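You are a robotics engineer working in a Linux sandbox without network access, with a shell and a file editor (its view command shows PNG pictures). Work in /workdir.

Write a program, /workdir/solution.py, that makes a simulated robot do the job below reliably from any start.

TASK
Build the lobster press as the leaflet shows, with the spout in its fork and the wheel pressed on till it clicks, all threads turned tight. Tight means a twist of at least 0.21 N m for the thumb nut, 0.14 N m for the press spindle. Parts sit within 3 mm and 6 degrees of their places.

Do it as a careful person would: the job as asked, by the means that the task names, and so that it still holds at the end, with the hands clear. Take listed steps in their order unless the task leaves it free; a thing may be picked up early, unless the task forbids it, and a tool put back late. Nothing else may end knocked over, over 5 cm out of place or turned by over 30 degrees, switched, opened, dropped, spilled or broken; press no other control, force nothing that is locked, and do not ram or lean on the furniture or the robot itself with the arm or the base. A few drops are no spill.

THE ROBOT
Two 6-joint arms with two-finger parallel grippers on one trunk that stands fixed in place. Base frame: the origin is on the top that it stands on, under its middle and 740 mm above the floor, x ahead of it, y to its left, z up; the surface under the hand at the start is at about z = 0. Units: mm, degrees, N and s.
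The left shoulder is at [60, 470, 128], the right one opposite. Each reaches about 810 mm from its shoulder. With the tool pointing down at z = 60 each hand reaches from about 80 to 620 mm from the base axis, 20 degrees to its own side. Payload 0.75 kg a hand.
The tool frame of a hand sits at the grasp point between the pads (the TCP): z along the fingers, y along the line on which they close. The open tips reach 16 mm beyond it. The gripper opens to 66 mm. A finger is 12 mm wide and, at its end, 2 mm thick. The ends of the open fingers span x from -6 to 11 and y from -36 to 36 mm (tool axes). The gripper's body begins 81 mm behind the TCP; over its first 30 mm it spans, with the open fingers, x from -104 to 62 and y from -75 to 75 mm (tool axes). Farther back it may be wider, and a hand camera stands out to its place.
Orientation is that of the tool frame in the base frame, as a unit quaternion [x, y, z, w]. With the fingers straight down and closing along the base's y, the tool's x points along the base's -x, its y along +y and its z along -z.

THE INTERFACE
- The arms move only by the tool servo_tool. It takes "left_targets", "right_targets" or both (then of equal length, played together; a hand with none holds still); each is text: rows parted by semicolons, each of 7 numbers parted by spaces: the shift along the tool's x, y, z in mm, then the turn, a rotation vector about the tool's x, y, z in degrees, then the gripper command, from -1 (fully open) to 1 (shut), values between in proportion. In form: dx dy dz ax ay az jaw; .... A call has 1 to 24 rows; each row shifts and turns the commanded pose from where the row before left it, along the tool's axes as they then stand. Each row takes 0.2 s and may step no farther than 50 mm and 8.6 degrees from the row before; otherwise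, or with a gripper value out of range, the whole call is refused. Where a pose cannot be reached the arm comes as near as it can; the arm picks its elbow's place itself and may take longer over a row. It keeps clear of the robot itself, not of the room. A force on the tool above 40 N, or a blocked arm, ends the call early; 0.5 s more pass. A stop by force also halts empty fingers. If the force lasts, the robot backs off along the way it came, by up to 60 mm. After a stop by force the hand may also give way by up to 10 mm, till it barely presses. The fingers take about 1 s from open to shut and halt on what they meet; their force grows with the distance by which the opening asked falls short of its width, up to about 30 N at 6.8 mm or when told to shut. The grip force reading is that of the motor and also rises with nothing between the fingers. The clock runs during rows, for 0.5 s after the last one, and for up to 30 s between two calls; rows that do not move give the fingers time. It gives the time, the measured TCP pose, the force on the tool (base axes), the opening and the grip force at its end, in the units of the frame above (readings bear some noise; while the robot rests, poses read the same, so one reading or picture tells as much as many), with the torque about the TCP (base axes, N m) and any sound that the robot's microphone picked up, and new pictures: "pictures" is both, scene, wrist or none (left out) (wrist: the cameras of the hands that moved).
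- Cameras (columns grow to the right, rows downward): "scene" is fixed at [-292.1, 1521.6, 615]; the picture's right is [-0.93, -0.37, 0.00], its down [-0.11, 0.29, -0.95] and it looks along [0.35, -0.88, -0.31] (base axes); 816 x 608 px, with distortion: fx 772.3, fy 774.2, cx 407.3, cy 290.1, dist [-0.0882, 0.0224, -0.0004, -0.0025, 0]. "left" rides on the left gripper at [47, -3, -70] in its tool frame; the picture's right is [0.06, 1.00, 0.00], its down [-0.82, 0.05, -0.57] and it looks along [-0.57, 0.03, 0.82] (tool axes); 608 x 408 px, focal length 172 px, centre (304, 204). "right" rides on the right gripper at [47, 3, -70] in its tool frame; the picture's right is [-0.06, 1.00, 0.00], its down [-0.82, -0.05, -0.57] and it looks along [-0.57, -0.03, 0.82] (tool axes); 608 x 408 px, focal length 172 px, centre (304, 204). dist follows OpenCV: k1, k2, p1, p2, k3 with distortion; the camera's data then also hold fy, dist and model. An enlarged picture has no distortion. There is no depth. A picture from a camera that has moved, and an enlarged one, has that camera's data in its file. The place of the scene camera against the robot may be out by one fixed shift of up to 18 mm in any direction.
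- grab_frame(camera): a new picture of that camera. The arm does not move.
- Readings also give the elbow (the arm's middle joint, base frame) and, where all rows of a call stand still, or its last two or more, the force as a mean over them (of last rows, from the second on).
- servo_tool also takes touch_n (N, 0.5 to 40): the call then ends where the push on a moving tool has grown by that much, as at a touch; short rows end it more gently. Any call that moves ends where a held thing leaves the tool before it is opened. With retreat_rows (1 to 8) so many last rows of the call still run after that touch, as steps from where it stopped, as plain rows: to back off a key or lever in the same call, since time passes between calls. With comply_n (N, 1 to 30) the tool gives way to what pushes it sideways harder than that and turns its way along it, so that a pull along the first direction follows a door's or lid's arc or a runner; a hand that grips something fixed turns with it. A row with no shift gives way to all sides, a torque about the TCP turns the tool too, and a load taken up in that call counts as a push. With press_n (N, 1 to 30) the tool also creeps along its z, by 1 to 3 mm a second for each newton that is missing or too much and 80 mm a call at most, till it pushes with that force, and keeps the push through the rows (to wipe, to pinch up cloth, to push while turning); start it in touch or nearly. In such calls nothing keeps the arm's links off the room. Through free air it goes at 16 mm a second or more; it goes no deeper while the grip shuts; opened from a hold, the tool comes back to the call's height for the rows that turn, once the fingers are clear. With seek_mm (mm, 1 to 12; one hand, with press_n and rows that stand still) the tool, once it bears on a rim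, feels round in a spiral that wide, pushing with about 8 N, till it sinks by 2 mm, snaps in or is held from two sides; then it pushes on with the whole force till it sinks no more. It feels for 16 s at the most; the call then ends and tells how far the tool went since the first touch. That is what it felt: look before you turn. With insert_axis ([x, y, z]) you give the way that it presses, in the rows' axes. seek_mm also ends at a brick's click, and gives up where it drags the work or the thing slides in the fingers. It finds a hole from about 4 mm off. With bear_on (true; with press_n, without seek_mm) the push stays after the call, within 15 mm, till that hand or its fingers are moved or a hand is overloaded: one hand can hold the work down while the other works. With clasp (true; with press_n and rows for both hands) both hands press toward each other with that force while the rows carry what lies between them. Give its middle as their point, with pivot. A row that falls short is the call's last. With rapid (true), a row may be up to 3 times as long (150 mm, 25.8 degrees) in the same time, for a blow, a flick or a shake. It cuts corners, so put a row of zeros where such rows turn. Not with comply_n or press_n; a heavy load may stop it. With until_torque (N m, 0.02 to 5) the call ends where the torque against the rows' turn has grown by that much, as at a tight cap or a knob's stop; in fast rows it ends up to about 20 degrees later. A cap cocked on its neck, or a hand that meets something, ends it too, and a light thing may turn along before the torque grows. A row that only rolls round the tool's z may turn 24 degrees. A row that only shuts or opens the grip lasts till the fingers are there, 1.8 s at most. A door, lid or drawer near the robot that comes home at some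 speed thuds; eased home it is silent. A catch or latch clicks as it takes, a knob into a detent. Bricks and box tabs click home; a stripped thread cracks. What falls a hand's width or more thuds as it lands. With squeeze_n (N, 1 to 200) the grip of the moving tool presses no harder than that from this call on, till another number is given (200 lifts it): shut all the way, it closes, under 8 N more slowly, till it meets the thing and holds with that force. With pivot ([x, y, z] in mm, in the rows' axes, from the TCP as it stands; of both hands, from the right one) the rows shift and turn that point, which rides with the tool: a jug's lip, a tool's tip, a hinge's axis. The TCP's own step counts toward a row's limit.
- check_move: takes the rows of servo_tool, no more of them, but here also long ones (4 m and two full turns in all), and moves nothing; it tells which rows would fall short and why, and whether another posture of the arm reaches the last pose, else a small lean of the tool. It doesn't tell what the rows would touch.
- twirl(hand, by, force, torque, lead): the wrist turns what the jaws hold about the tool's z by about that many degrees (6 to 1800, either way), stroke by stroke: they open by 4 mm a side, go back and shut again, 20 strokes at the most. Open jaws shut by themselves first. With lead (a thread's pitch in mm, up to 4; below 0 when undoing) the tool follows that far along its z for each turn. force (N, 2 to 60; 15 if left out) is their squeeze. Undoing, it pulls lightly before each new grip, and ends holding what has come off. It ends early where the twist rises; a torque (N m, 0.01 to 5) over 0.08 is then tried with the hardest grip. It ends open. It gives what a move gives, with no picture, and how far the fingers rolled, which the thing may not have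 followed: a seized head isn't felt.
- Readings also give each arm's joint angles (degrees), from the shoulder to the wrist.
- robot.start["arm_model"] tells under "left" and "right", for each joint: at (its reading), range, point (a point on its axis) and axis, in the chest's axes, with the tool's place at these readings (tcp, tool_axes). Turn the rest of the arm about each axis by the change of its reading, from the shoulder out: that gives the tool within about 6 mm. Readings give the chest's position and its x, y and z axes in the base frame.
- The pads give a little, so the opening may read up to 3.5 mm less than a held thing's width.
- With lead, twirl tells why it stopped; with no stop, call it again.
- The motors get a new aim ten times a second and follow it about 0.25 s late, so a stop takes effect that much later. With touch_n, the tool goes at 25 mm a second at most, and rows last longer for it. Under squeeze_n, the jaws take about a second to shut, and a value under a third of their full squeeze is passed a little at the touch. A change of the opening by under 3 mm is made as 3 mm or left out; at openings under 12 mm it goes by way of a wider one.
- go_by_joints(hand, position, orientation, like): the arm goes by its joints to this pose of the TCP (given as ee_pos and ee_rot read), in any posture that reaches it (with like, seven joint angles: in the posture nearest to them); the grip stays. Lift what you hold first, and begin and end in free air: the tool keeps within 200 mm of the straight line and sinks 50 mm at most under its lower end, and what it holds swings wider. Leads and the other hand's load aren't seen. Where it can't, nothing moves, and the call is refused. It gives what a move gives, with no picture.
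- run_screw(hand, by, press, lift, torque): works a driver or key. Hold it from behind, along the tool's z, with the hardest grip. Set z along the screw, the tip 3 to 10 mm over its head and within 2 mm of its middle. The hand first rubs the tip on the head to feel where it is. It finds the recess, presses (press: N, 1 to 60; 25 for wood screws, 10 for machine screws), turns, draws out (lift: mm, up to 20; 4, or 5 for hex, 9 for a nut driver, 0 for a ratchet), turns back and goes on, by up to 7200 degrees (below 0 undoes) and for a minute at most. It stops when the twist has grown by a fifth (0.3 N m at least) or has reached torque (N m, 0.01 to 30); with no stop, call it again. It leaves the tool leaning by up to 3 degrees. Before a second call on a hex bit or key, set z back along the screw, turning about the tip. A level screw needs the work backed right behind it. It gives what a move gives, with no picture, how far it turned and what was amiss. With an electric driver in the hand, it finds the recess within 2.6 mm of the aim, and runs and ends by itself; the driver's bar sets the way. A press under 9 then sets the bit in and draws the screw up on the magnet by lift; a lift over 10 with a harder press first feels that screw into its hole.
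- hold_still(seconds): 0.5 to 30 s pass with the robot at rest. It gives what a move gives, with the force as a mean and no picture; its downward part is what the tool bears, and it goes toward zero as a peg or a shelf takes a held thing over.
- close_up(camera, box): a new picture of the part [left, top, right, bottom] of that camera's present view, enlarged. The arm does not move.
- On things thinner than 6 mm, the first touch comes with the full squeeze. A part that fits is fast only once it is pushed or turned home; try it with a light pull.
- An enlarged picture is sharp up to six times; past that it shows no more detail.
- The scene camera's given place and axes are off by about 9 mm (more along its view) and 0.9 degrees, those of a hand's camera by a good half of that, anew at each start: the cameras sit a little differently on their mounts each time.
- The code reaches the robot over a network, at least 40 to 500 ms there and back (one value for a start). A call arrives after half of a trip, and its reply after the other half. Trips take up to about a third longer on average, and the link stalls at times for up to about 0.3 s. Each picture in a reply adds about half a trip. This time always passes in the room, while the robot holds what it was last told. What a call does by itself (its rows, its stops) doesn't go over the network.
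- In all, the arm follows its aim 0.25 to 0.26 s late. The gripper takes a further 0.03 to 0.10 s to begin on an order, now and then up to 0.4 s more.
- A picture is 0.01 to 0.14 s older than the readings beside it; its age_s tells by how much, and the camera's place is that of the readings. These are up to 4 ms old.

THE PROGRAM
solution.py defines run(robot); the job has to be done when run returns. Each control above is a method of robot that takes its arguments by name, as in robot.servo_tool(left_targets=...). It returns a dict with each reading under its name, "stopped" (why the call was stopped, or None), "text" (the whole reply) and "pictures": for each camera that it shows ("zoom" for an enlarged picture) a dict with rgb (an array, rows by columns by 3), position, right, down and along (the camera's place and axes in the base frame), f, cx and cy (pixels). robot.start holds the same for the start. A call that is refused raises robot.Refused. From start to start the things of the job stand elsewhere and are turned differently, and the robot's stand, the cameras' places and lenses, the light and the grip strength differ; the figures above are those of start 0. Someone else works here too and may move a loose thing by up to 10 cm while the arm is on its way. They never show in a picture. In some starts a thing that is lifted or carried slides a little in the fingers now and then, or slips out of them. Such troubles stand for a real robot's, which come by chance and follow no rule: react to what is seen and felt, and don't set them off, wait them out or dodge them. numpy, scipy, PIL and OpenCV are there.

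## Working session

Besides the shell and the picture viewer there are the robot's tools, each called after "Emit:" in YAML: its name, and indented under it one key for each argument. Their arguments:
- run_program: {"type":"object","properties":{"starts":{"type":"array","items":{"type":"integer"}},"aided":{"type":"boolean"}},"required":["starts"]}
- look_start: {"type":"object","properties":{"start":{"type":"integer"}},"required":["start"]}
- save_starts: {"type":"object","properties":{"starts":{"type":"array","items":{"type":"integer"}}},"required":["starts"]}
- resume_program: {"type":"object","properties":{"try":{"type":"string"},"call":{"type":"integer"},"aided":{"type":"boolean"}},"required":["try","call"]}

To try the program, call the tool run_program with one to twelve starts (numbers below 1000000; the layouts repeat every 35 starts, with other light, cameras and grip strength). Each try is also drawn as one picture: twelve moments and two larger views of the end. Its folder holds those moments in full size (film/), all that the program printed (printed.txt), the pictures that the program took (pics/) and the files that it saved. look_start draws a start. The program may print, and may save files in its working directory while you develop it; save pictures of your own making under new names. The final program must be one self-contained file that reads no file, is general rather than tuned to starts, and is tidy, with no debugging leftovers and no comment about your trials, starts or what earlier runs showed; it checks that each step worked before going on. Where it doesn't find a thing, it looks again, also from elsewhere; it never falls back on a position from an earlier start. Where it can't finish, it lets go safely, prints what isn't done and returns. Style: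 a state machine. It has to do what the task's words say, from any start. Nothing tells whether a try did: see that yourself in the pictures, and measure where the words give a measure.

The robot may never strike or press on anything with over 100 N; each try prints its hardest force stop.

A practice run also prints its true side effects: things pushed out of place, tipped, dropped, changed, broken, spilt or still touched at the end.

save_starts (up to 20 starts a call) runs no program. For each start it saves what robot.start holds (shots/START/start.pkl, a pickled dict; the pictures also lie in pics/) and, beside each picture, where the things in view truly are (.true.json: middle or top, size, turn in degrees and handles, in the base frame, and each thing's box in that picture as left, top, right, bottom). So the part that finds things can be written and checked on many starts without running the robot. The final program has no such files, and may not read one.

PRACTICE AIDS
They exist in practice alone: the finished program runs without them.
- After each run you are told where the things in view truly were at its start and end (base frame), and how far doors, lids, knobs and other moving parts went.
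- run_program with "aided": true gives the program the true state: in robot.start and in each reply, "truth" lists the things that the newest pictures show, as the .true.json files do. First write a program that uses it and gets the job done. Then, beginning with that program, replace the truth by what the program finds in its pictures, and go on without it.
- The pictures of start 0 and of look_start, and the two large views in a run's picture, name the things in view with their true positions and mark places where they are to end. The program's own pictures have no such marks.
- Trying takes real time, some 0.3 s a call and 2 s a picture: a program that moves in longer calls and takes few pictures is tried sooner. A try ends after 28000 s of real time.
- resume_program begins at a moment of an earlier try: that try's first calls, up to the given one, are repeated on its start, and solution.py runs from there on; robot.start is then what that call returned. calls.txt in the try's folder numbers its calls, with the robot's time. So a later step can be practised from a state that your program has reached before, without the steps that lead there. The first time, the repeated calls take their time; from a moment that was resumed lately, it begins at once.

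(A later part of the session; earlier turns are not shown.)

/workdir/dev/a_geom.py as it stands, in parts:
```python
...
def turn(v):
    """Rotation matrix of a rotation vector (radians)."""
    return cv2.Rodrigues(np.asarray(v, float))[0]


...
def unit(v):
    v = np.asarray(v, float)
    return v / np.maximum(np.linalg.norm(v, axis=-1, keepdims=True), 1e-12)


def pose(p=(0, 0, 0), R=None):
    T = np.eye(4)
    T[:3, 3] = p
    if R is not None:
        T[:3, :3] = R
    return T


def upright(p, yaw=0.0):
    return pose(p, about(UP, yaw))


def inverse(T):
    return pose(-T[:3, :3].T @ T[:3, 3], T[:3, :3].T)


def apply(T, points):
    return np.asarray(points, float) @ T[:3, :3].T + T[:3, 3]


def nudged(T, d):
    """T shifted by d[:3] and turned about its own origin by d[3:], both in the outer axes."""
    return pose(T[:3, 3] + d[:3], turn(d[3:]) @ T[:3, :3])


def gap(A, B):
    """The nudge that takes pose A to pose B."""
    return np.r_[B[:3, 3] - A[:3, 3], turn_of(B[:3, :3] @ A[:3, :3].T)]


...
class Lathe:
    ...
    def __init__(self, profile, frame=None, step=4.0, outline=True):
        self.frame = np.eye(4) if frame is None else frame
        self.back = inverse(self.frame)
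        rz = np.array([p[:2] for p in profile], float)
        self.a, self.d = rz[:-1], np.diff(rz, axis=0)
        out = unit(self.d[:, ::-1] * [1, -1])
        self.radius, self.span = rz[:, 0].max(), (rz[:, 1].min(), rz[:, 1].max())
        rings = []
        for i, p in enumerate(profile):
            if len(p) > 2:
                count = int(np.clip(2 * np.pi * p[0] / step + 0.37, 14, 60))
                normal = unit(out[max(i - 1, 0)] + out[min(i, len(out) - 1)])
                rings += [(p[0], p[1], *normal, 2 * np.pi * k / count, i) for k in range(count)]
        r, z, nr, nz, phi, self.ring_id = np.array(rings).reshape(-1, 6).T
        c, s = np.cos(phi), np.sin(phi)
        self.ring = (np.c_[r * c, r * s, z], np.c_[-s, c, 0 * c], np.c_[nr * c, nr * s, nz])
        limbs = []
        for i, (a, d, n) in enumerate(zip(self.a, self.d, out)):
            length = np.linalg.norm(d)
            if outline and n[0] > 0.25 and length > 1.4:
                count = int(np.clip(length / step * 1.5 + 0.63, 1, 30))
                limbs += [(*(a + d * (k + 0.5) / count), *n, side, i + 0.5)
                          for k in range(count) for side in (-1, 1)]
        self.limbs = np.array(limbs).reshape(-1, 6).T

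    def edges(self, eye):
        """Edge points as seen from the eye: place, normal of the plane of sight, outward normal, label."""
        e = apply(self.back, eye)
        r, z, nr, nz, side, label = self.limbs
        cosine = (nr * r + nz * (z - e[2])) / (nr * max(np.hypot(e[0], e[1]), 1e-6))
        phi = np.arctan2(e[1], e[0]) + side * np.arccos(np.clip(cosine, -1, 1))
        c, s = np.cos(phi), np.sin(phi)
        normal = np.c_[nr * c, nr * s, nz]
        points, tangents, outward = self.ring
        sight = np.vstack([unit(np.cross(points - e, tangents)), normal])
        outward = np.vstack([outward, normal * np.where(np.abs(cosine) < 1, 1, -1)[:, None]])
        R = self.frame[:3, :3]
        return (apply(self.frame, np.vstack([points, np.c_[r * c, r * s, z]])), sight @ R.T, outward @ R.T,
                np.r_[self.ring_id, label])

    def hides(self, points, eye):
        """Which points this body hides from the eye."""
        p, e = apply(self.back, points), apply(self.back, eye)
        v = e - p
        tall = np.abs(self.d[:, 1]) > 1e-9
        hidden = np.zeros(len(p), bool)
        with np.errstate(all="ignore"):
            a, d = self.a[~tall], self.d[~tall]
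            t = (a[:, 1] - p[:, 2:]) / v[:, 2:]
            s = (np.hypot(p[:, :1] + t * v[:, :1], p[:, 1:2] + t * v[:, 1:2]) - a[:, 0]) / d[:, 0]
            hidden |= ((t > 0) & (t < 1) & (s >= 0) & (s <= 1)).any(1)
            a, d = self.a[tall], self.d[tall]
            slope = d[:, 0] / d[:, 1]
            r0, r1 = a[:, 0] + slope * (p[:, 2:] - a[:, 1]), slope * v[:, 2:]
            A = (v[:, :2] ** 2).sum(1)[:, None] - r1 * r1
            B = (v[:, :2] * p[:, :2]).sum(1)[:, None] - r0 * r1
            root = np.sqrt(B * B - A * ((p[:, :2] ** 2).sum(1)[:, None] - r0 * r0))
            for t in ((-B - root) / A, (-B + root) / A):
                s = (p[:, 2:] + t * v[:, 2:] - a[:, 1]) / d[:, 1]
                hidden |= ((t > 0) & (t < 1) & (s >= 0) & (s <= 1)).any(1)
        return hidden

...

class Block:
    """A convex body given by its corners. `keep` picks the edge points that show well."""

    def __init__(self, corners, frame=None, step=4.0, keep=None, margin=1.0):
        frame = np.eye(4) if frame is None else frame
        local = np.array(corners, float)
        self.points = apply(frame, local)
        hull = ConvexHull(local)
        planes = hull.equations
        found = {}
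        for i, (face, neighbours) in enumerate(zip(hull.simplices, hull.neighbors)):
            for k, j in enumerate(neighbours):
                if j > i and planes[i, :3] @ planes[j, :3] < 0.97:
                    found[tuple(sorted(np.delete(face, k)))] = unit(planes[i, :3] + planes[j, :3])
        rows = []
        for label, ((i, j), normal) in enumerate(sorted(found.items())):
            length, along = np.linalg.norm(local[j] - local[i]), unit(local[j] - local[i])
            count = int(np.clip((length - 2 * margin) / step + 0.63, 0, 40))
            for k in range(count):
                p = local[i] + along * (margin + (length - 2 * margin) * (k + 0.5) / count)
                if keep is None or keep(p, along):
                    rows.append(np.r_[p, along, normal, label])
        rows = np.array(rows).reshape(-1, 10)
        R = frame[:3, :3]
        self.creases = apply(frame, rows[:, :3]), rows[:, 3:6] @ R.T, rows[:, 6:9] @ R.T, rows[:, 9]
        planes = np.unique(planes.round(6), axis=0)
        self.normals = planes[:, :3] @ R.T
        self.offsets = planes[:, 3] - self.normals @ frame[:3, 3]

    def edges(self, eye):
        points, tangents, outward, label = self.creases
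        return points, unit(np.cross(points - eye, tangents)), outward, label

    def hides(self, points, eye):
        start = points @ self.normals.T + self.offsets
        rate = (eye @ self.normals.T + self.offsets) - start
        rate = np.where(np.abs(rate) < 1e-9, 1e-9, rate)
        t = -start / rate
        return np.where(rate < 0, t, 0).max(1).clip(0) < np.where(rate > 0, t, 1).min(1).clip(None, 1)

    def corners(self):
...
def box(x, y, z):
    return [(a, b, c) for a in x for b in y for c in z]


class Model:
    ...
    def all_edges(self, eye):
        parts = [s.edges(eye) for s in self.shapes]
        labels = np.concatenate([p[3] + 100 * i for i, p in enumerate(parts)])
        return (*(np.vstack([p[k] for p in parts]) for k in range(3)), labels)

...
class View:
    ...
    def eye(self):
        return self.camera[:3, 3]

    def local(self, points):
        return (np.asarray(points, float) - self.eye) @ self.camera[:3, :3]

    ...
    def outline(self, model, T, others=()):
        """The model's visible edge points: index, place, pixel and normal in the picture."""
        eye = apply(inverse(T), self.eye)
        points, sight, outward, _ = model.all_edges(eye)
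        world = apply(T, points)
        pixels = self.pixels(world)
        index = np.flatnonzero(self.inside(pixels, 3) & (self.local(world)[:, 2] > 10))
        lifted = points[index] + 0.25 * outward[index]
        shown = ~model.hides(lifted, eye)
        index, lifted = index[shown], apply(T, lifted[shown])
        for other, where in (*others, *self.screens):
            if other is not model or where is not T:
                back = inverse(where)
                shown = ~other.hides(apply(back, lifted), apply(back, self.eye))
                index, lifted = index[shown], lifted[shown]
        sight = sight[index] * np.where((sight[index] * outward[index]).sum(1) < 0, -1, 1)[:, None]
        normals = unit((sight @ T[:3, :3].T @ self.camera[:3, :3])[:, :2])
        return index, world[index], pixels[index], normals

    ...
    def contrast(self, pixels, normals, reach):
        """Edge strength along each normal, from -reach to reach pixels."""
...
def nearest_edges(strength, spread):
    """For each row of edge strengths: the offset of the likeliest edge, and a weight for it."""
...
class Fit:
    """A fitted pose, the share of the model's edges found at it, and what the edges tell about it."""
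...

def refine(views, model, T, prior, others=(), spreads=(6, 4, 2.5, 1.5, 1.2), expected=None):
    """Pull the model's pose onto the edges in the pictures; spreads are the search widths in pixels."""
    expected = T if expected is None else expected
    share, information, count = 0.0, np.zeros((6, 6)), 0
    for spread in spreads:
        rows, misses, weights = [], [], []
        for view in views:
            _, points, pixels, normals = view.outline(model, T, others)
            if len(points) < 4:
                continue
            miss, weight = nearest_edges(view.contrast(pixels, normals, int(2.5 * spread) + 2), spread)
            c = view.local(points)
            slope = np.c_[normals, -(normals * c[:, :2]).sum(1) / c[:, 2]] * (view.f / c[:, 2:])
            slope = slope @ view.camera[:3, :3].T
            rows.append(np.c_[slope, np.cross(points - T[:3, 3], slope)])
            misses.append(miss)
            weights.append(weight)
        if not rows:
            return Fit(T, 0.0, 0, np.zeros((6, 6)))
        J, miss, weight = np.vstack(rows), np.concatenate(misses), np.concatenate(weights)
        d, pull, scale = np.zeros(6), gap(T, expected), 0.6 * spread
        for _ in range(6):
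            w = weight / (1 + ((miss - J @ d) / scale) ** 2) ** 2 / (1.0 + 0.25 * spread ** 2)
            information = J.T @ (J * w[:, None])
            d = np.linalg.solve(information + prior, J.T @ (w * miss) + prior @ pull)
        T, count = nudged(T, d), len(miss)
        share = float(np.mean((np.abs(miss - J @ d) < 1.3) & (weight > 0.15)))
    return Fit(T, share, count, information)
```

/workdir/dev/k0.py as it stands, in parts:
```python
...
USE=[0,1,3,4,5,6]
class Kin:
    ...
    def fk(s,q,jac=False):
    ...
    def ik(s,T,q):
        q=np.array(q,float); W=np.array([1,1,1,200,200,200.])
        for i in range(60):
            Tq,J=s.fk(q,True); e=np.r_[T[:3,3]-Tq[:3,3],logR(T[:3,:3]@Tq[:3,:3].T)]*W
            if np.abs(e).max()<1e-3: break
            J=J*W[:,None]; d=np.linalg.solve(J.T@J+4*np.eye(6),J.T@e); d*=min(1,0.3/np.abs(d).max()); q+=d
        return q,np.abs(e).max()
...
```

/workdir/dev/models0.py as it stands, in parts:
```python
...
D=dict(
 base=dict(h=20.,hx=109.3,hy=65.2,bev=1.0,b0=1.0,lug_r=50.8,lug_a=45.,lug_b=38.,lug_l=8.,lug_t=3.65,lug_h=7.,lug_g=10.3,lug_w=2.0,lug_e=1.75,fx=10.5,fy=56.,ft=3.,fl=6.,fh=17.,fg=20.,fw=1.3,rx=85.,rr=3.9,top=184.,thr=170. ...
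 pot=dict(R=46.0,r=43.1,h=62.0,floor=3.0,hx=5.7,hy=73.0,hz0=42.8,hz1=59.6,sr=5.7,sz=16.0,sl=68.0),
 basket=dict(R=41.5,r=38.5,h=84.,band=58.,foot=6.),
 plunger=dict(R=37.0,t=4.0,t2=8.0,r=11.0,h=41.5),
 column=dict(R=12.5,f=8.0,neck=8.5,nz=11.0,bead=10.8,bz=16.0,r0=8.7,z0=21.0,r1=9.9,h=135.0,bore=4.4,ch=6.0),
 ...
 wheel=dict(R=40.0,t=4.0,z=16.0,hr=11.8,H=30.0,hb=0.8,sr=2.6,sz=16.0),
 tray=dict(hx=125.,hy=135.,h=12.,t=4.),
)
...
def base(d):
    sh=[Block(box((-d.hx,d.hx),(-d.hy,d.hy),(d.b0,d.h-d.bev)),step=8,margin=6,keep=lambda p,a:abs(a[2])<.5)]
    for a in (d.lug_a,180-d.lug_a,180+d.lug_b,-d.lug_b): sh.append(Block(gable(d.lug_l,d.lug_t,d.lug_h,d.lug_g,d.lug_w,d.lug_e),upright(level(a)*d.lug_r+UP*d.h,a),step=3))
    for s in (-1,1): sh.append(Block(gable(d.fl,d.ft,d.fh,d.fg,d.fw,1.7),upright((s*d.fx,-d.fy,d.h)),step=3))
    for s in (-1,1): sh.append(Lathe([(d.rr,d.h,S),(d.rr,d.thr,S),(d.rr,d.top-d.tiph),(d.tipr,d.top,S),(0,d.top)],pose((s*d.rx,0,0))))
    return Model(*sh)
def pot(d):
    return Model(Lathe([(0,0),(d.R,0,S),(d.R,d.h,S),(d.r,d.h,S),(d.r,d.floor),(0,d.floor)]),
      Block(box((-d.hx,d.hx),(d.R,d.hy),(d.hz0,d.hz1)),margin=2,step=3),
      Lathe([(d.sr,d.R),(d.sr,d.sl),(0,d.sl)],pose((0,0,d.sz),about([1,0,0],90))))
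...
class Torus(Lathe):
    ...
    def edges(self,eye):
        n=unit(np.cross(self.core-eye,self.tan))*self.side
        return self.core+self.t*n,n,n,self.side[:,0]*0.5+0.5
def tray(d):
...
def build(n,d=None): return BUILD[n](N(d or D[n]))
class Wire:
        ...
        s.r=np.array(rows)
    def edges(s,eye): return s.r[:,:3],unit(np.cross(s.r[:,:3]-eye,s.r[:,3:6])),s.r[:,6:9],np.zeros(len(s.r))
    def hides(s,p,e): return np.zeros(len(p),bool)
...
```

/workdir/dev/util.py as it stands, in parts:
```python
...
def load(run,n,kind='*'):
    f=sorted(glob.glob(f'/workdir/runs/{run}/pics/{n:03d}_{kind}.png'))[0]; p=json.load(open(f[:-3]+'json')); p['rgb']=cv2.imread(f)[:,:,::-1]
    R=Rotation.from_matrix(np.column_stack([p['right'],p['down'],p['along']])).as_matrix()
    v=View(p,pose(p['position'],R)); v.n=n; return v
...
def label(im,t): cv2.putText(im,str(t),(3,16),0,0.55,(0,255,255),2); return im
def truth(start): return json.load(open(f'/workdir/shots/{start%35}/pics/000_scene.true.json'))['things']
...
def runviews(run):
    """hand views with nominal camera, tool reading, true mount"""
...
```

```bash
cd /workdir; python3 - <<'E'
s=open('dev/a_geom.py').read()
old=s[s.index("class Block:"):s.index("    def hides(self, points, eye):\n        start = points")]
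new='''class Block:
    """A convex body given by its corners, grown by `rounding`. `keep` picks the edges that show well."""

    def __init__(self, corners, frame=None, step=4.0, keep=None, margin=1.0, rounding=0.0):
        self.points = apply(np.eye(4) if frame is None else frame, corners)
        self.rounding = rounding
        hull = ConvexHull(self.points)
        planes = hull.equations
        found = {}
        for i, (face, neighbours) in enumerate(zip(hull.simplices, hull.neighbors)):
            for k, j in enumerate(neighbours):
                if j > i and planes[i, :3] @ planes[j, :3] < 0.97:
                    found[tuple(sorted(np.delete(face, k)))] = np.r_[planes[i, :3], planes[j, :3]]
        rows = []
        for (i, j), faces in sorted(found.items()):
            a, b = self.points[i], self.points[j]
            length, along = np.linalg.norm(b - a) - 2 * margin, unit(b - a)
            count = int(np.clip(length / step + 0.63, 0, 40)) if keep is None or keep(along) else 0
            rows += [np.r_[a + along * (margin + length * (k + 0.5) / count), along, faces] for k in range(count)]
        self.creases = np.hsplit(np.array(rows).reshape(-1, 12), 4)
        planes = np.unique(planes.round(6), axis=0)
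        self.normals, self.offsets = planes[:, :3], planes[:, 3] - 0.4 * rounding

    def edges(self, eye):
        points, tangents, one, other = self.creases
        sight, outward = unit(np.cross(points - eye, tangents)), unit(one + other)
        if self.rounding:
            rim = (one * (points - eye)).sum(1) * (other * (points - eye)).sum(1) < 0
            sight = sight * np.sign((sight * outward).sum(1))[:, None]
            points = points + np.where(rim[:, None], self.rounding * sight, -outward)
        return points, sight, outward

'''
s=s.replace(old,new)
s=s.replace(", 2 * np.pi * k / count, i) for k",", 2 * np.pi * k / count) for k").replace("r, z, nr, nz, phi, self.ring_id = np.array(rings).reshape(-1, 6).T","r, z, nr, nz, phi = np.array(rings).reshape(-1, 5).T")
s=s.replace("for i, (a, d, n) in enumerate(zip(self.a, self.d, out)):","for a, d, n in zip(self.a, self.d, out):").replace("""*n, side, i + 0.5)
                          for k in range(count) for side in (-1, 1)]""","""*n, side) for k in range(count) for side in (-1, 1)]""").replace("np.array(limbs).reshape(-1, 6).T","np.array(limbs).reshape(-1, 5).T").replace("r, z, nr, nz, side, label = self.limbs","r, z, nr, nz, side = self.limbs")
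s=s.replace("""        return (apply(self.frame, np.vstack([points, np.c_[r * c, r * s, z]])), sight @ R.T, outward @ R.T,
                np.r_[self.ring_id, label])""","""        return apply(self.frame, np.vstack([points, np.c_[r * c, r * s, z]])), sight @ R.T, outward @ R.T""").replace("outward normal, label.","outward normal.")
s=s.replace("""        labels = np.concatenate([p[3] + 100 * i for i, p in enumerate(parts)])
        return (*(np.vstack([p[k] for p in parts]) for k in range(3)), labels)""","""        return tuple(np.vstack([p[k] for p in parts]) for k in range(3))""").replace("points, sight, outward, _ = model.all_edges(eye)","points, sight, outward = model.all_edges(eye)")
old=s[s.index("def refine("):]
new='''def measure(view, model, T, others, spread):
    """Edge points, how each one's pixel moves with it, and where and how clearly the picture has its edge."""
    _, points, pixels, normals = view.outline(model, T, others)
    if len(points) < 4:
        return np.zeros((0, 3)), np.zeros((0, 3)), np.zeros(0), np.zeros(0)
    miss, weight = nearest_edges(view.contrast(pixels, normals, int(2.5 * spread) + 2), spread)
    c = view.local(points)
    slope = np.c_[normals, -(normals * c[:, :2]).sum(1) / c[:, 2]] * (view.f / c[:, 2:])
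    return points, slope @ view.camera[:3, :3].T, miss, weight


def lever(points, slope, origin):
    """How the pixels move with a nudge about this origin."""
    return np.c_[slope, np.cross(points - origin, slope)]


def robust_step(J, miss, weight, spread, prior, pull):
    """The step that best explains the misses while outliers lose their weight, and its information."""
    d = np.zeros(J.shape[1])
    for _ in range(6):
        w = weight / (1 + ((miss - J @ d) / (0.6 * spread)) ** 2) ** 2 / (1.0 + 0.25 * spread ** 2)
        information = J.T @ (J * w[:, None])
        d = np.linalg.solve(information + prior, J.T @ (w * miss) + prior @ pull)
    return d, information


def refine(views, model, T, prior, others=(), spreads=(6, 4, 2.5, 1.5, 1.2), expected=None):
    """Pull the model's pose onto the edges in the pictures; spreads are the search widths in pixels."""
    expected = T if expected is None else expected
    for spread in spreads:
        points, slope, miss, weight = (np.concatenate(a) for a in
                                       zip(*(measure(view, model, T, others, spread) for view in views)))
        if len(miss) < 4:
            return Fit(T, 0.0, 0, np.zeros((6, 6)))
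        J = lever(points, slope, T[:3, 3])
        d, information = robust_step(J, miss, weight, spread, prior, gap(T, expected))
        T = nudged(T, d)
    return Fit(T, float(np.mean((np.abs(miss - J @ d) < 1.3) & (weight > 0.15))), len(miss), information)
'''
s=s.replace(old,new); open('dev/a_geom.py','w').write(s)
s=open('dev/models0.py').read()
s=s.replace("Block(box((-d.hx,d.hx),(-d.hy,d.hy),(d.b0,d.h-d.bev)),step=8,margin=6,keep=lambda p,a:abs(a[2])<.5)","Block(box((d.bev-d.hx,d.hx-d.bev),(d.bev-d.hy,d.hy-d.bev),(d.b0,d.h-d.bev)),step=6,margin=3,rounding=d.bev)").replace("hx=109.3,hy=65.2,bev=1.0,b0=1.0","hx=110.,hy=66.,bev=3.0,b0=3.0")
s=s.replace("keep=lambda p,a:","keep=lambda a:").replace("return self.core+self.t*n,n,n,self.side[:,0]*0.5+0.5","return self.core+self.t*n,n,n").replace(",s.r[:,6:9],np.zeros(len(s.r))",",s.r[:,6:9]")
s=s.replace("Block(box((-d.hx,d.hx),(-d.hy,d.hy),(0,d.h)),step=10,margin=14,keep=lambda a:abs(a[2])<.5)","Block(box((d.t-d.hx,d.hx-d.t),(d.t-d.hy,d.hy-d.t),(d.b0,d.h-d.t)),step=8,margin=14,rounding=d.t,keep=lambda a:abs(a[2])<.5)").replace("h=12.,t=4.","h=14.,t=2.,b0=2.")
s=s.replace("Block(box((-d.hx,d.hx),(d.R,d.hy),(d.hz0,d.hz1)),margin=2,step=3)","Block(box((2-d.hx,d.hx-2),(d.R-2,d.hy-2),(d.hz0+2,d.hz1-2)),margin=1,step=2.5,rounding=2)")
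open('dev/models0.py','w').write(s)
E
cat > /tmp/f.py <<'E'
import sys; sys.path.insert(0,'/workdir/dev')
from util import *; from models0 import *
import scipy.sparse as sp
cal=pickle.load(open('dev/caldata.pkl','rb')); V=[]; objs=[]
for st in (0,3,9,16):
    tr={t['name']:t for t in truth(st)}; P=lambda n,z=0:upright((*tr[n]['centre'][:2],z),tr[n]['yaw'])
    items=[('base',P('press base')),('tray',P('pot tray')),('tray',P('peg drainer')),('basket',P('shell basket',4))]+[('column',upright((*t['centre'][:2],4))) for t in truth(st) if t['name']=='column']+[('pot',P('juice pot',4)@pose((0,5.5,0))),('plunger',P('plunger',4)),('yoke',P('yoke',14))]+[('nut',upright((*t['centre'][:2],4))) for t in truth(st) if t['name']=='thumb nut']
    if st!=16: items.append(('wheel',P('hand wheel',4)))
    ids=list(range(len(objs),len(objs)+len(items))); objs+=[[k,T,T.copy()] for k,T in items]
    vs=[v for v in runviews(f'007_start{st}') if v.tag=='cal']
    for v,c in zip(vs,[c for c in cal if c['st']==st]): v.camera=c['cam']; v.screens=[(v.screens[0][0],v.camera@inverse(v.mount))]; v.ids=ids; v.st=st; v.c=c; V.append(v)
free=[('tray',k) for k in 'hx hy h b0'.split()]+[('base',k) for k in 'hx hy b0 h rr'.split()]+[('basket',k) for k in 'R r h'.split()]+[('pot',k) for k in 'R r h hy'.split()]+[('wheel',k) for k in 'R z H'.split()]+[('yoke',k) for k in 'L R H'.split()]+[('plunger',k) for k in 'R h'.split()]+[('nut',k) for k in 'R H'.split()]+[('column','h')]
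nf=len(free); no=nf+3*len(objs); n=no+6*len(V); D0={k:dict(v) for k,v in D.items()}
for spread in (3,2,1.5,1.2,1.2):
    M={k:build(k) for k in D}; MP=[build(k,{**D[k],f:D[k][f]+1e-3}) for k,f in free]
    H=np.zeros((n,n)); b=np.zeros(n); shares={}
    for i,v in enumerate(V):
        oth=[(M[objs[j][0]],objs[j][1]) for j in v.ids if objs[j][0] in('pot','basket','column')]
        for j in v.ids:
            k,T,_=objs[j]; idx,pts,px,nr=v.outline(M[k],T,oth)
            if len(idx)<4 or np.linalg.norm(T[:3,3]-v.eye)>480: continue
            miss,w=nearest_edges(v.contrast(px,nr,int(2.5*spread)+2),spread); c=v.local(pts); sl=(np.c_[nr,-(nr*c[:,:2]).sum(1)/c[:,2]]*(v.f/c[:,2:]))@v.camera[:3,:3].T
            cols=[];J=[]; eye=apply(inverse(T),v.eye); p0=M[k].all_edges(eye)[0]
            for a,(kk,f) in enumerate(free):
                if kk==k:
                    p1=MP[a].all_edges(eye)[0]
                    if p1.shape==p0.shape and np.abs(p1-p0)[idx].max()<.1: cols.append(a); J.append((((p1-p0)[idx]/1e-3@T[:3,:3].T)*sl).sum(1)[:,None])
            J+=[lever(pts,sl,T[:3,3])[:,[0,1,5]],-lever(pts,sl,v.eye)]; cols+=[*range(nf+3*j,nf+3*j+3),*range(no+6*i,no+6*i+6)]; J=np.hstack(J)
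            w=w/(1+(miss/(.6*spread))**2)**2*(1 if k in('base','tray') else .4); H[np.ix_(cols,cols)]+=J.T@(J*w[:,None]); b[cols]+=J.T@(w*miss); shares.setdefault(k,[]).append(np.mean(abs(miss)<1))
    for a,(k,f) in enumerate(free): H[a,a]+=1; b[a]+=D0[k][f]-D[k][f]
    for j,(k,T,T0) in enumerate(objs):
        p=np.array([10,10,1/np.radians(.3)**2]); s=np.arange(nf+3*j,nf+3*j+3); H[s,s]+=p; b[s]+=p*gap(T,T0)[[0,1,5]]
    s=np.arange(no,n); H[s,s]+=1e-3
    x=np.linalg.solve(H,b)*1.2
    for a,(k,f) in enumerate(free): D[k][f]+=x[a]
    for j,o in enumerate(objs): d=x[nf+3*j:nf+3*j+3]; o[1]=nudged(o[1],np.r_[d[0],d[1],0,0,0,d[2]])
    for i,v in enumerate(V): v.camera=nudged(v.camera,x[no+6*i:no+6*i+6]); v.screens=[(v.screens[0][0],v.camera@inverse(v.mount))]; v.c['cam']=v.camera; v.c['info']=H[no+6*i:no+6*i+6,no+6*i:no+6*i+6]
    print(' '.join(f'{k}.{f}={D[k][f]:.1f}' for k,f in free))
print({k:round(np.mean(s),2) for k,s in shares.items()})
pickle.dump([v.c for v in V],open('dev/caldata2.pkl','wb'))
E
time python3 /tmp/f.py
cat > /tmp/g.py <<'E'
import sys; sys.path.insert(0,'/workdir/dev')
from util import *; from k0 import Kin,USE
from scipy.optimize import least_squares
cal=pickle.load(open('dev/caldata2.pkl','rb'))
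for st in (0,3,9,16):
  s=pickle.load(open(f'shots/{st}/start.pkl','rb'))
  for h in ('left','right'):
    K=Kin(s['arm_model'][h],np.array([0,0,128.])); C=[c for c in cal if c['st']==st and c['h']==h]
    for c in C: c['qq']=K.ik(c['tool'],np.radians(c['q'])[USE])[0]; c['J']=K.fk(c['qq'],True)[1]
    def res(x,mode):
        r=[]
        for c in C:
            q=c['qq']; dq=np.radians(x[:6])
            if mode>=1: dq=dq+np.radians(x[12:18])*c['J'][2]/-500
            T=K.fk(q+dq)@pose(x[6:9],turn(np.radians(x[9:12])))
            if mode>=2: T=pose(x[18:21],turn(np.radians(x[21:24])))@T
            e=gap(T,c['cam']@inverse(c['mount'])); r.append(np.r_[e[:3],e[3:]*57.3])
        return np.array(r)
    for mode in (0,1,2):
        f=least_squares(lambda x:np.r_[(res(x,mode)*[1,1,1,4,4,4]).ravel(),x/np.r_[[3]*6,[1]*3,[.4]*3,[1]*6,[3]*3,[1]*3]],np.zeros(24),loss='soft_l1'); r=res(f.x,mode)
        print(st,h[0],mode,'rms',np.sqrt((r**2).mean(0)),'dq',f.x[:6],'tool',f.x[6:12],*(['sag',f.x[13:17]] if mode else []),*(['base',f.x[18:]] if mode>1 else []))
E
python3 /tmp/g.py
```

```text
tray.hx=125.2 tray.hy=135.4 tray.h=13.7 tray.b0=5.7 base.hx=109.1 base.hy=65.0 base.b0=4.0 base.h=21.1 base.rr=3.7 basket.R=41.2 basket.r=38.2 basket.h=83.5 pot.R=45.4 pot.r=42.9 pot.h=61.7 pot.hy=73.1 wheel.R=40.0 wheel.z=15.2 wheel.H=29.1 yoke.L=84.9 yoke.R=19.8 yoke.H=21.2 plunger.R=37.1 plunger.h=41.6 nut.R=13.1 nut.H=25.8 column.h=134.6
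tray.hx=125.3 tray.hy=135.5 tray.h=13.8 tray.b0=6.3 base.hx=109.1 base.hy=65.0 base.b0=5.2 base.h=21.4 base.rr=3.7 basket.R=41.3 basket.r=38.1 basket.h=83.2 pot.R=45.2 pot.r=42.8 pot.h=61.6 pot.hy=73.2 wheel.R=39.9 wheel.z=14.7 wheel.H=28.6 yoke.L=84.9 yoke.R=19.8 yoke.H=21.4 plunger.R=37.0 plunger.h=41.6 nut.R=13.0 nut.H=26.3 column.h=134.6
tray.hx=125.4 tray.hy=135.5 tray.h=14.0 tray.b0=6.5 base.hx=109.1 base.hy=65.0 base.b0=5.6 base.h=21.4 base.rr=3.7 basket.R=41.4 basket.r=38.1 basket.h=83.0 pot.R=45.1 pot.r=42.8 pot.h=61.5 pot.hy=73.3 wheel.R=39.9 wheel.z=14.5 wheel.H=28.4 yoke.L=84.8 yoke.R=19.8 yoke.H=21.5 plunger.R=36.9 plunger.h=41.7 nut.R=13.1 nut.H=26.6 column.h=134.6
tray.hx=125.4 tray.hy=135.5 tray.h=14.1 tray.b0=6.5 base.hx=109.1 base.hy=65.0 base.b0=5.7 base.h=21.4 base.rr=3.7 basket.R=41.4 basket.r=38.1 basket.h=82.9 pot.R=45.0 pot.r=42.7 pot.h=61.3 pot.hy=73.2 wheel.R=39.9 wheel.z=14.4 wheel.H=28.3 yoke.L=84.9 yoke.R=19.8 yoke.H=21.6 plunger.R=36.9 plunger.h=41.7 nut.R=13.1 nut.H=26.9 column.h=134.6
tray.hx=125.4 tray.hy=135.5 tray.h=14.2 tray.b0=6.5 base.hx=109.1 base.hy=65.0 base.b0=5.8 base.h=21.4 base.rr=3.7 basket.R=41.5 basket.r=38.1 basket.h=82.7 pot.R=44.9 pot.r=42.7 pot.h=61.2 pot.hy=73.1 wheel.R=39.8 wheel.z=14.3 wheel.H=28.2 yoke.L=84.9 yoke.R=19.8 yoke.H=21.7 plunger.R=36.9 plunger.h=41.6 nut.R=13.1 nut.H=27.0 column.h=134.6
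{'base': np.float64(0.75), 'tray': np.float64(0.91), 'basket': np.float64(0.64), 'pot': np.float64(0.59), 'plunger': np.float64(0.57), 'wheel': np.float64(0.69), 'column': np.float64(0.75), 'yoke': np.float64(0.68), 'nut': np.float64(0.61)}
0 l 0 rms [0.87 1.05 1.22 0.27 0.27 0.13] dq [ 1.8  -0.   -0.1  -2.54 -0.99 -0.57] tool [-0.06  0.31 -0.61 -0.09  0.08  0.01]
0 l 1 rms [0.79 1.07 0.8  0.29 0.3  0.12] dq [ 1.8  -0.64  0.09 -2.54 -1.01 -0.57] tool [-0.12  0.31 -0.59 -0.11  0.08  0.01] sag [ 0.78 -0.24 -0.14  0.  ]
0 l 2 rms [0.59 0.7  0.67 0.2  0.22 0.09] dq [ 1.59  0.83 -1.3  -2.37 -0.93 -1.41] tool [-0.32  0.27 -0.2   0.05  0.08  0.02] sag [-0.09  0.54 -0.01 -0.24] base [-0.85 -0.41 -0.58  0.12 -0.18  0.66]
0 r 0 rms [2.87 2.99 2.76 0.61 0.6  0.24] dq [-0.17  0.48 -0.39 -0.54  0.99 -2.59] tool [-0.51 -0.21 -0.93  0.16  0.15 -0.04]
0 r 1 rms [2.92 2.91 2.87 0.58 0.61 0.24] dq [-0.17  0.68 -0.65 -0.53  1.01 -2.59] tool [-0.49 -0.22 -0.92  0.17  0.15 -0.04] sag [-0.24  0.38 -0.01 -0.31]
0 r 2 rms [3.06 3.07 2.78 0.53 0.49 0.2 ] dq [-0.1  -0.53  0.09 -0.52  0.87 -2.27] tool [-0.33  0.11 -0.72  0.24  0.1  -0.03] sag [ 0.02  0.16 -0.04 -0.23] base [ 0.42 -1.1  -2.59 -0.45  0.4   0.26]
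3 l 0 rms [0.75 0.51 0.76 0.2  0.32 0.1 ] dq [ 0.49 -0.26  0.25 -0.83 -1.07 -0.43] tool [-0.35 -0.11 -1.05  0.13  0.3   0.01]
3 l 1 rms [0.75 0.51 0.78 0.2  0.32 0.1 ] dq [ 0.49 -0.14  0.32 -0.83 -1.07 -0.43] tool [-0.33 -0.12 -1.13  0.13  0.29  0.01] sag [-0.12 -0.13  0.02  0.1 ]
3 l 2 rms [0.69 0.52 0.76 0.14 0.33 0.1 ] dq [ 0.77 -0.25  0.05 -0.98 -1.28 -0.47] tool [-0.36 -0.12 -0.59  0.1   0.29  0.01] sag [-0.22  0.16  0.02  0.14] base [-0.35  0.58  0.48  0.23  0.46  0.32]
3 r 0 rms [0.89 3.28 2.03 0.19 0.34 0.35] dq [ 0.86  0.61 -0.1  -2.67  0.25  0.86] tool [-1.21 -0.15 -2.15 -0.08  0.19  0.01]
3 r 1 rms [0.97 2.87 1.49 0.15 0.36 0.34] dq [ 0.87  1.15  0.34 -2.68  0.26  0.87] tool [-1.15 -0.14 -2.3  -0.1   0.18  0.01] sag [-0.61 -0.83 -0.11  1.53]
3 r 2 rms [0.93 2.89 1.31 0.12 0.4  0.31] dq [ 0.65  1.37  0.05 -2.36 -0.01  0.59] tool [-1.03 -0.08 -1.32 -0.21  0.14  0.01] sag [-1.03 -0.2  -0.04  1.18] base [-0.04 -1.17 -1.44 -0.5  -0.12 -0.09]
9 l 0 rms [1.53 1.48 1.17 0.19 0.41 0.18] dq [ 1.25 -0.18  0.17 -1.49 -1.65  2.47] tool [ 0.17 -0.44 -0.47 -0.39 -0.03 -0.03]
9 l 1 rms [1.5  1.48 1.01 0.19 0.42 0.18] dq [ 1.25 -0.47  0.44 -1.48 -1.69  2.47] tool [ 0.18 -0.43 -0.53 -0.4  -0.02 -0.03] sag [ 0.35 -0.38 -0.08  0.24]
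9 l 2 rms [1.6  0.71 0.72 0.17 0.38 0.19] dq [ 1.28  1.46 -1.2  -1.46 -1.65  1.76] tool [-0.02 -0.05 -0.26 -0.27  0.03 -0.03] sag [-0.3   0.46  0.04 -0.02] base [-0.95 -0.76  2.85 -0.31 -0.33  0.76]
9 r 0 rms [3.1  1.99 1.86 0.38 0.39 0.26] dq [ 0.03  0.2  -0.12 -0.27  0.49 -2.7 ] tool [-0.47 -0.09  0.19  0.05  0.01 -0.04]
9 r 1 rms [3.1  2.01 1.6  0.41 0.37 0.26] dq [ 0.04  0.04 -0.25 -0.27  0.49 -2.69] tool [-0.59 -0.09  0.42  0.05  0.01 -0.04] sag [ 0.14  0.22 -0.03  0.18]
9 r 2 rms [3.14 1.97 1.65 0.41 0.37 0.24] dq [-0.14  0.06 -0.14 -0.12  0.66 -2.62] tool [-0.65  0.03  0.01  0.02  0.04 -0.04] sag [ 0.17  0.06 -0.03  0.11] base [ 0.34 -0.35 -1.37  0.08 -0.31  0.25]
16 l 0 rms [0.73 0.59 0.94 0.18 0.21 0.05] dq [ 0.06 -0.15  0.09  0.2  -0.4  -0.76] tool [-0.4  -0.02 -0.12  0.08 -0.01  0.01]
16 l 1 rms [0.74 0.58 0.84 0.19 0.21 0.05] dq [ 0.06 -0.29  0.29  0.2  -0.42 -0.76] tool [-0.38 -0.02 -0.18  0.08 -0.01  0.01] sag [ 0.17 -0.3   0.03  0.18]
16 l 2 rms [0.68 0.53 0.67 0.15 0.2  0.05] dq [ 0.41  0.36 -0.76  0.04 -0.32 -0.89] tool [-0.54 -0.   -0.09  0.07 -0.01  0.02] sag [-0.09  0.17  0.05  0.09] base [-0.43  0.9   0.39  0.02  0.29  0.49]
16 r 0 rms [0.99 0.79 1.15 0.15 0.3  0.17] dq [ 0.46  0.84 -1.23 -2.85  2.17  1.65] tool [-1.04 -0.13  0.06 -0.07  0.28  0.03]
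16 r 1 rms [1.05 0.78 1.06 0.12 0.3  0.18] dq [ 0.47  1.24 -1.51 -2.85  2.23  1.65] tool [-0.87 -0.2   0.18 -0.08  0.25  0.03] sag [-0.38  0.28 -0.05  0.13]
16 r 2 rms [0.59 0.44 1.07 0.08 0.19 0.18] dq [ 0.37 -0.56  0.01 -2.92  1.92  1.97] tool [-0.35  0.13  0.37  0.02  0.18  0.03] sag [ 0.01 -0.15 -0.05  0.57] base [ 0.22  1.22 -1.67 -0.39  0.46  0.42]
real	0m24.546s
user	0m24.319s
sys	0m0.391s
```

```bash
cd /workdir && ls -la . dev runs && wc -l dev/*.py
```

```text
.:
total 44
drwxr-xr-x  8 agent agent 4096 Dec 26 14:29 .
drwxr-xr-x 22 root  root  4096 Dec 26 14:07 ..
drwxr-xr-x  2 agent agent 4096 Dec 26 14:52 dev
drwxr-xr-x  2 agent agent 4096 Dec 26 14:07 pics
drwxr-xr-x 13 agent agent 4096 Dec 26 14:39 runs
drwxr-xr-x 37 agent agent 4096 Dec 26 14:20 shots
-rw-r--r--  1 agent agent 5966 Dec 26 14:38 solution.py
drwxr-xr-x  3 agent agent 4096 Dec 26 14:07 start0
drwxr-xr-x  2 agent agent 4096 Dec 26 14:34 v

dev:
total 272
drwxr-xr-x 2 agent agent   4096 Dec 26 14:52 .
drwxr-xr-x 8 agent agent   4096 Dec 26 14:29 ..
-rw-r--r-- 1 agent agent  17537 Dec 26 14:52 a_geom.py
-rw-r--r-- 1 agent agent 114886 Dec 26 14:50 caldata.pkl
-rw-r--r-- 1 agent agent  76658 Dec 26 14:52 caldata2.pkl
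-rw-r--r-- 1 agent agent    457 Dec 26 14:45 cam.pkl
-rw-r--r-- 1 agent agent   2396 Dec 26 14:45 dimfit.py
-rw-r--r-- 1 agent agent   1570 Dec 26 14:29 e1.py
-rw-r--r-- 1 agent agent   1412 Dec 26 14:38 e2.py
-rw-r--r-- 1 agent agent  11986 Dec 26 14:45 fing.pkl
-rw-r--r-- 1 agent agent   4554 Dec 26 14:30 k0.py
-rw-r--r-- 1 agent agent   5523 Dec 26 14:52 models0.py
-rw-r--r-- 1 agent agent    765 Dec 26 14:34 mont.py
-rw-r--r-- 1 agent agent   3086 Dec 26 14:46 util.py

runs:
total 52
drwxr-xr-x 13 agent agent 4096 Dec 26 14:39 .
drwxr-xr-x  8 agent agent 4096 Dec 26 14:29 ..
drwxr-xr-x  4 agent agent 4096 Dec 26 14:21 003_start0
drwxr-xr-x  4 agent agent 4096 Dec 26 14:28 004_start0
drwxr-xr-x  4 agent agent 4096 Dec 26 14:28 004_start1
drwxr-xr-x  4 agent agent 4096 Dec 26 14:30 005_start0
drwxr-xr-x  4 agent agent 4096 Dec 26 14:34 006_start0
drwxr-xr-x  4 agent agent 4096 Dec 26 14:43 007_start0
drwxr-xr-x  4 agent agent 4096 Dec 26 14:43 007_start11
drwxr-xr-x  4 agent agent 4096 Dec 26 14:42 007_start16
drwxr-xr-x  4 agent agent 4096 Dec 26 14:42 007_start3
drwxr-xr-x  4 agent agent 4096 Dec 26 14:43 007_start6
drwxr-xr-x  4 agent agent 4096 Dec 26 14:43 007_start9
  403 dev/a_geom.py
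   41 dev/dimfit.py
   18 dev/e1.py
   16 dev/e2.py
   82 dev/k0.py
   80 dev/models0.py
   11 dev/mont.py
   50 dev/util.py
  701 total
```

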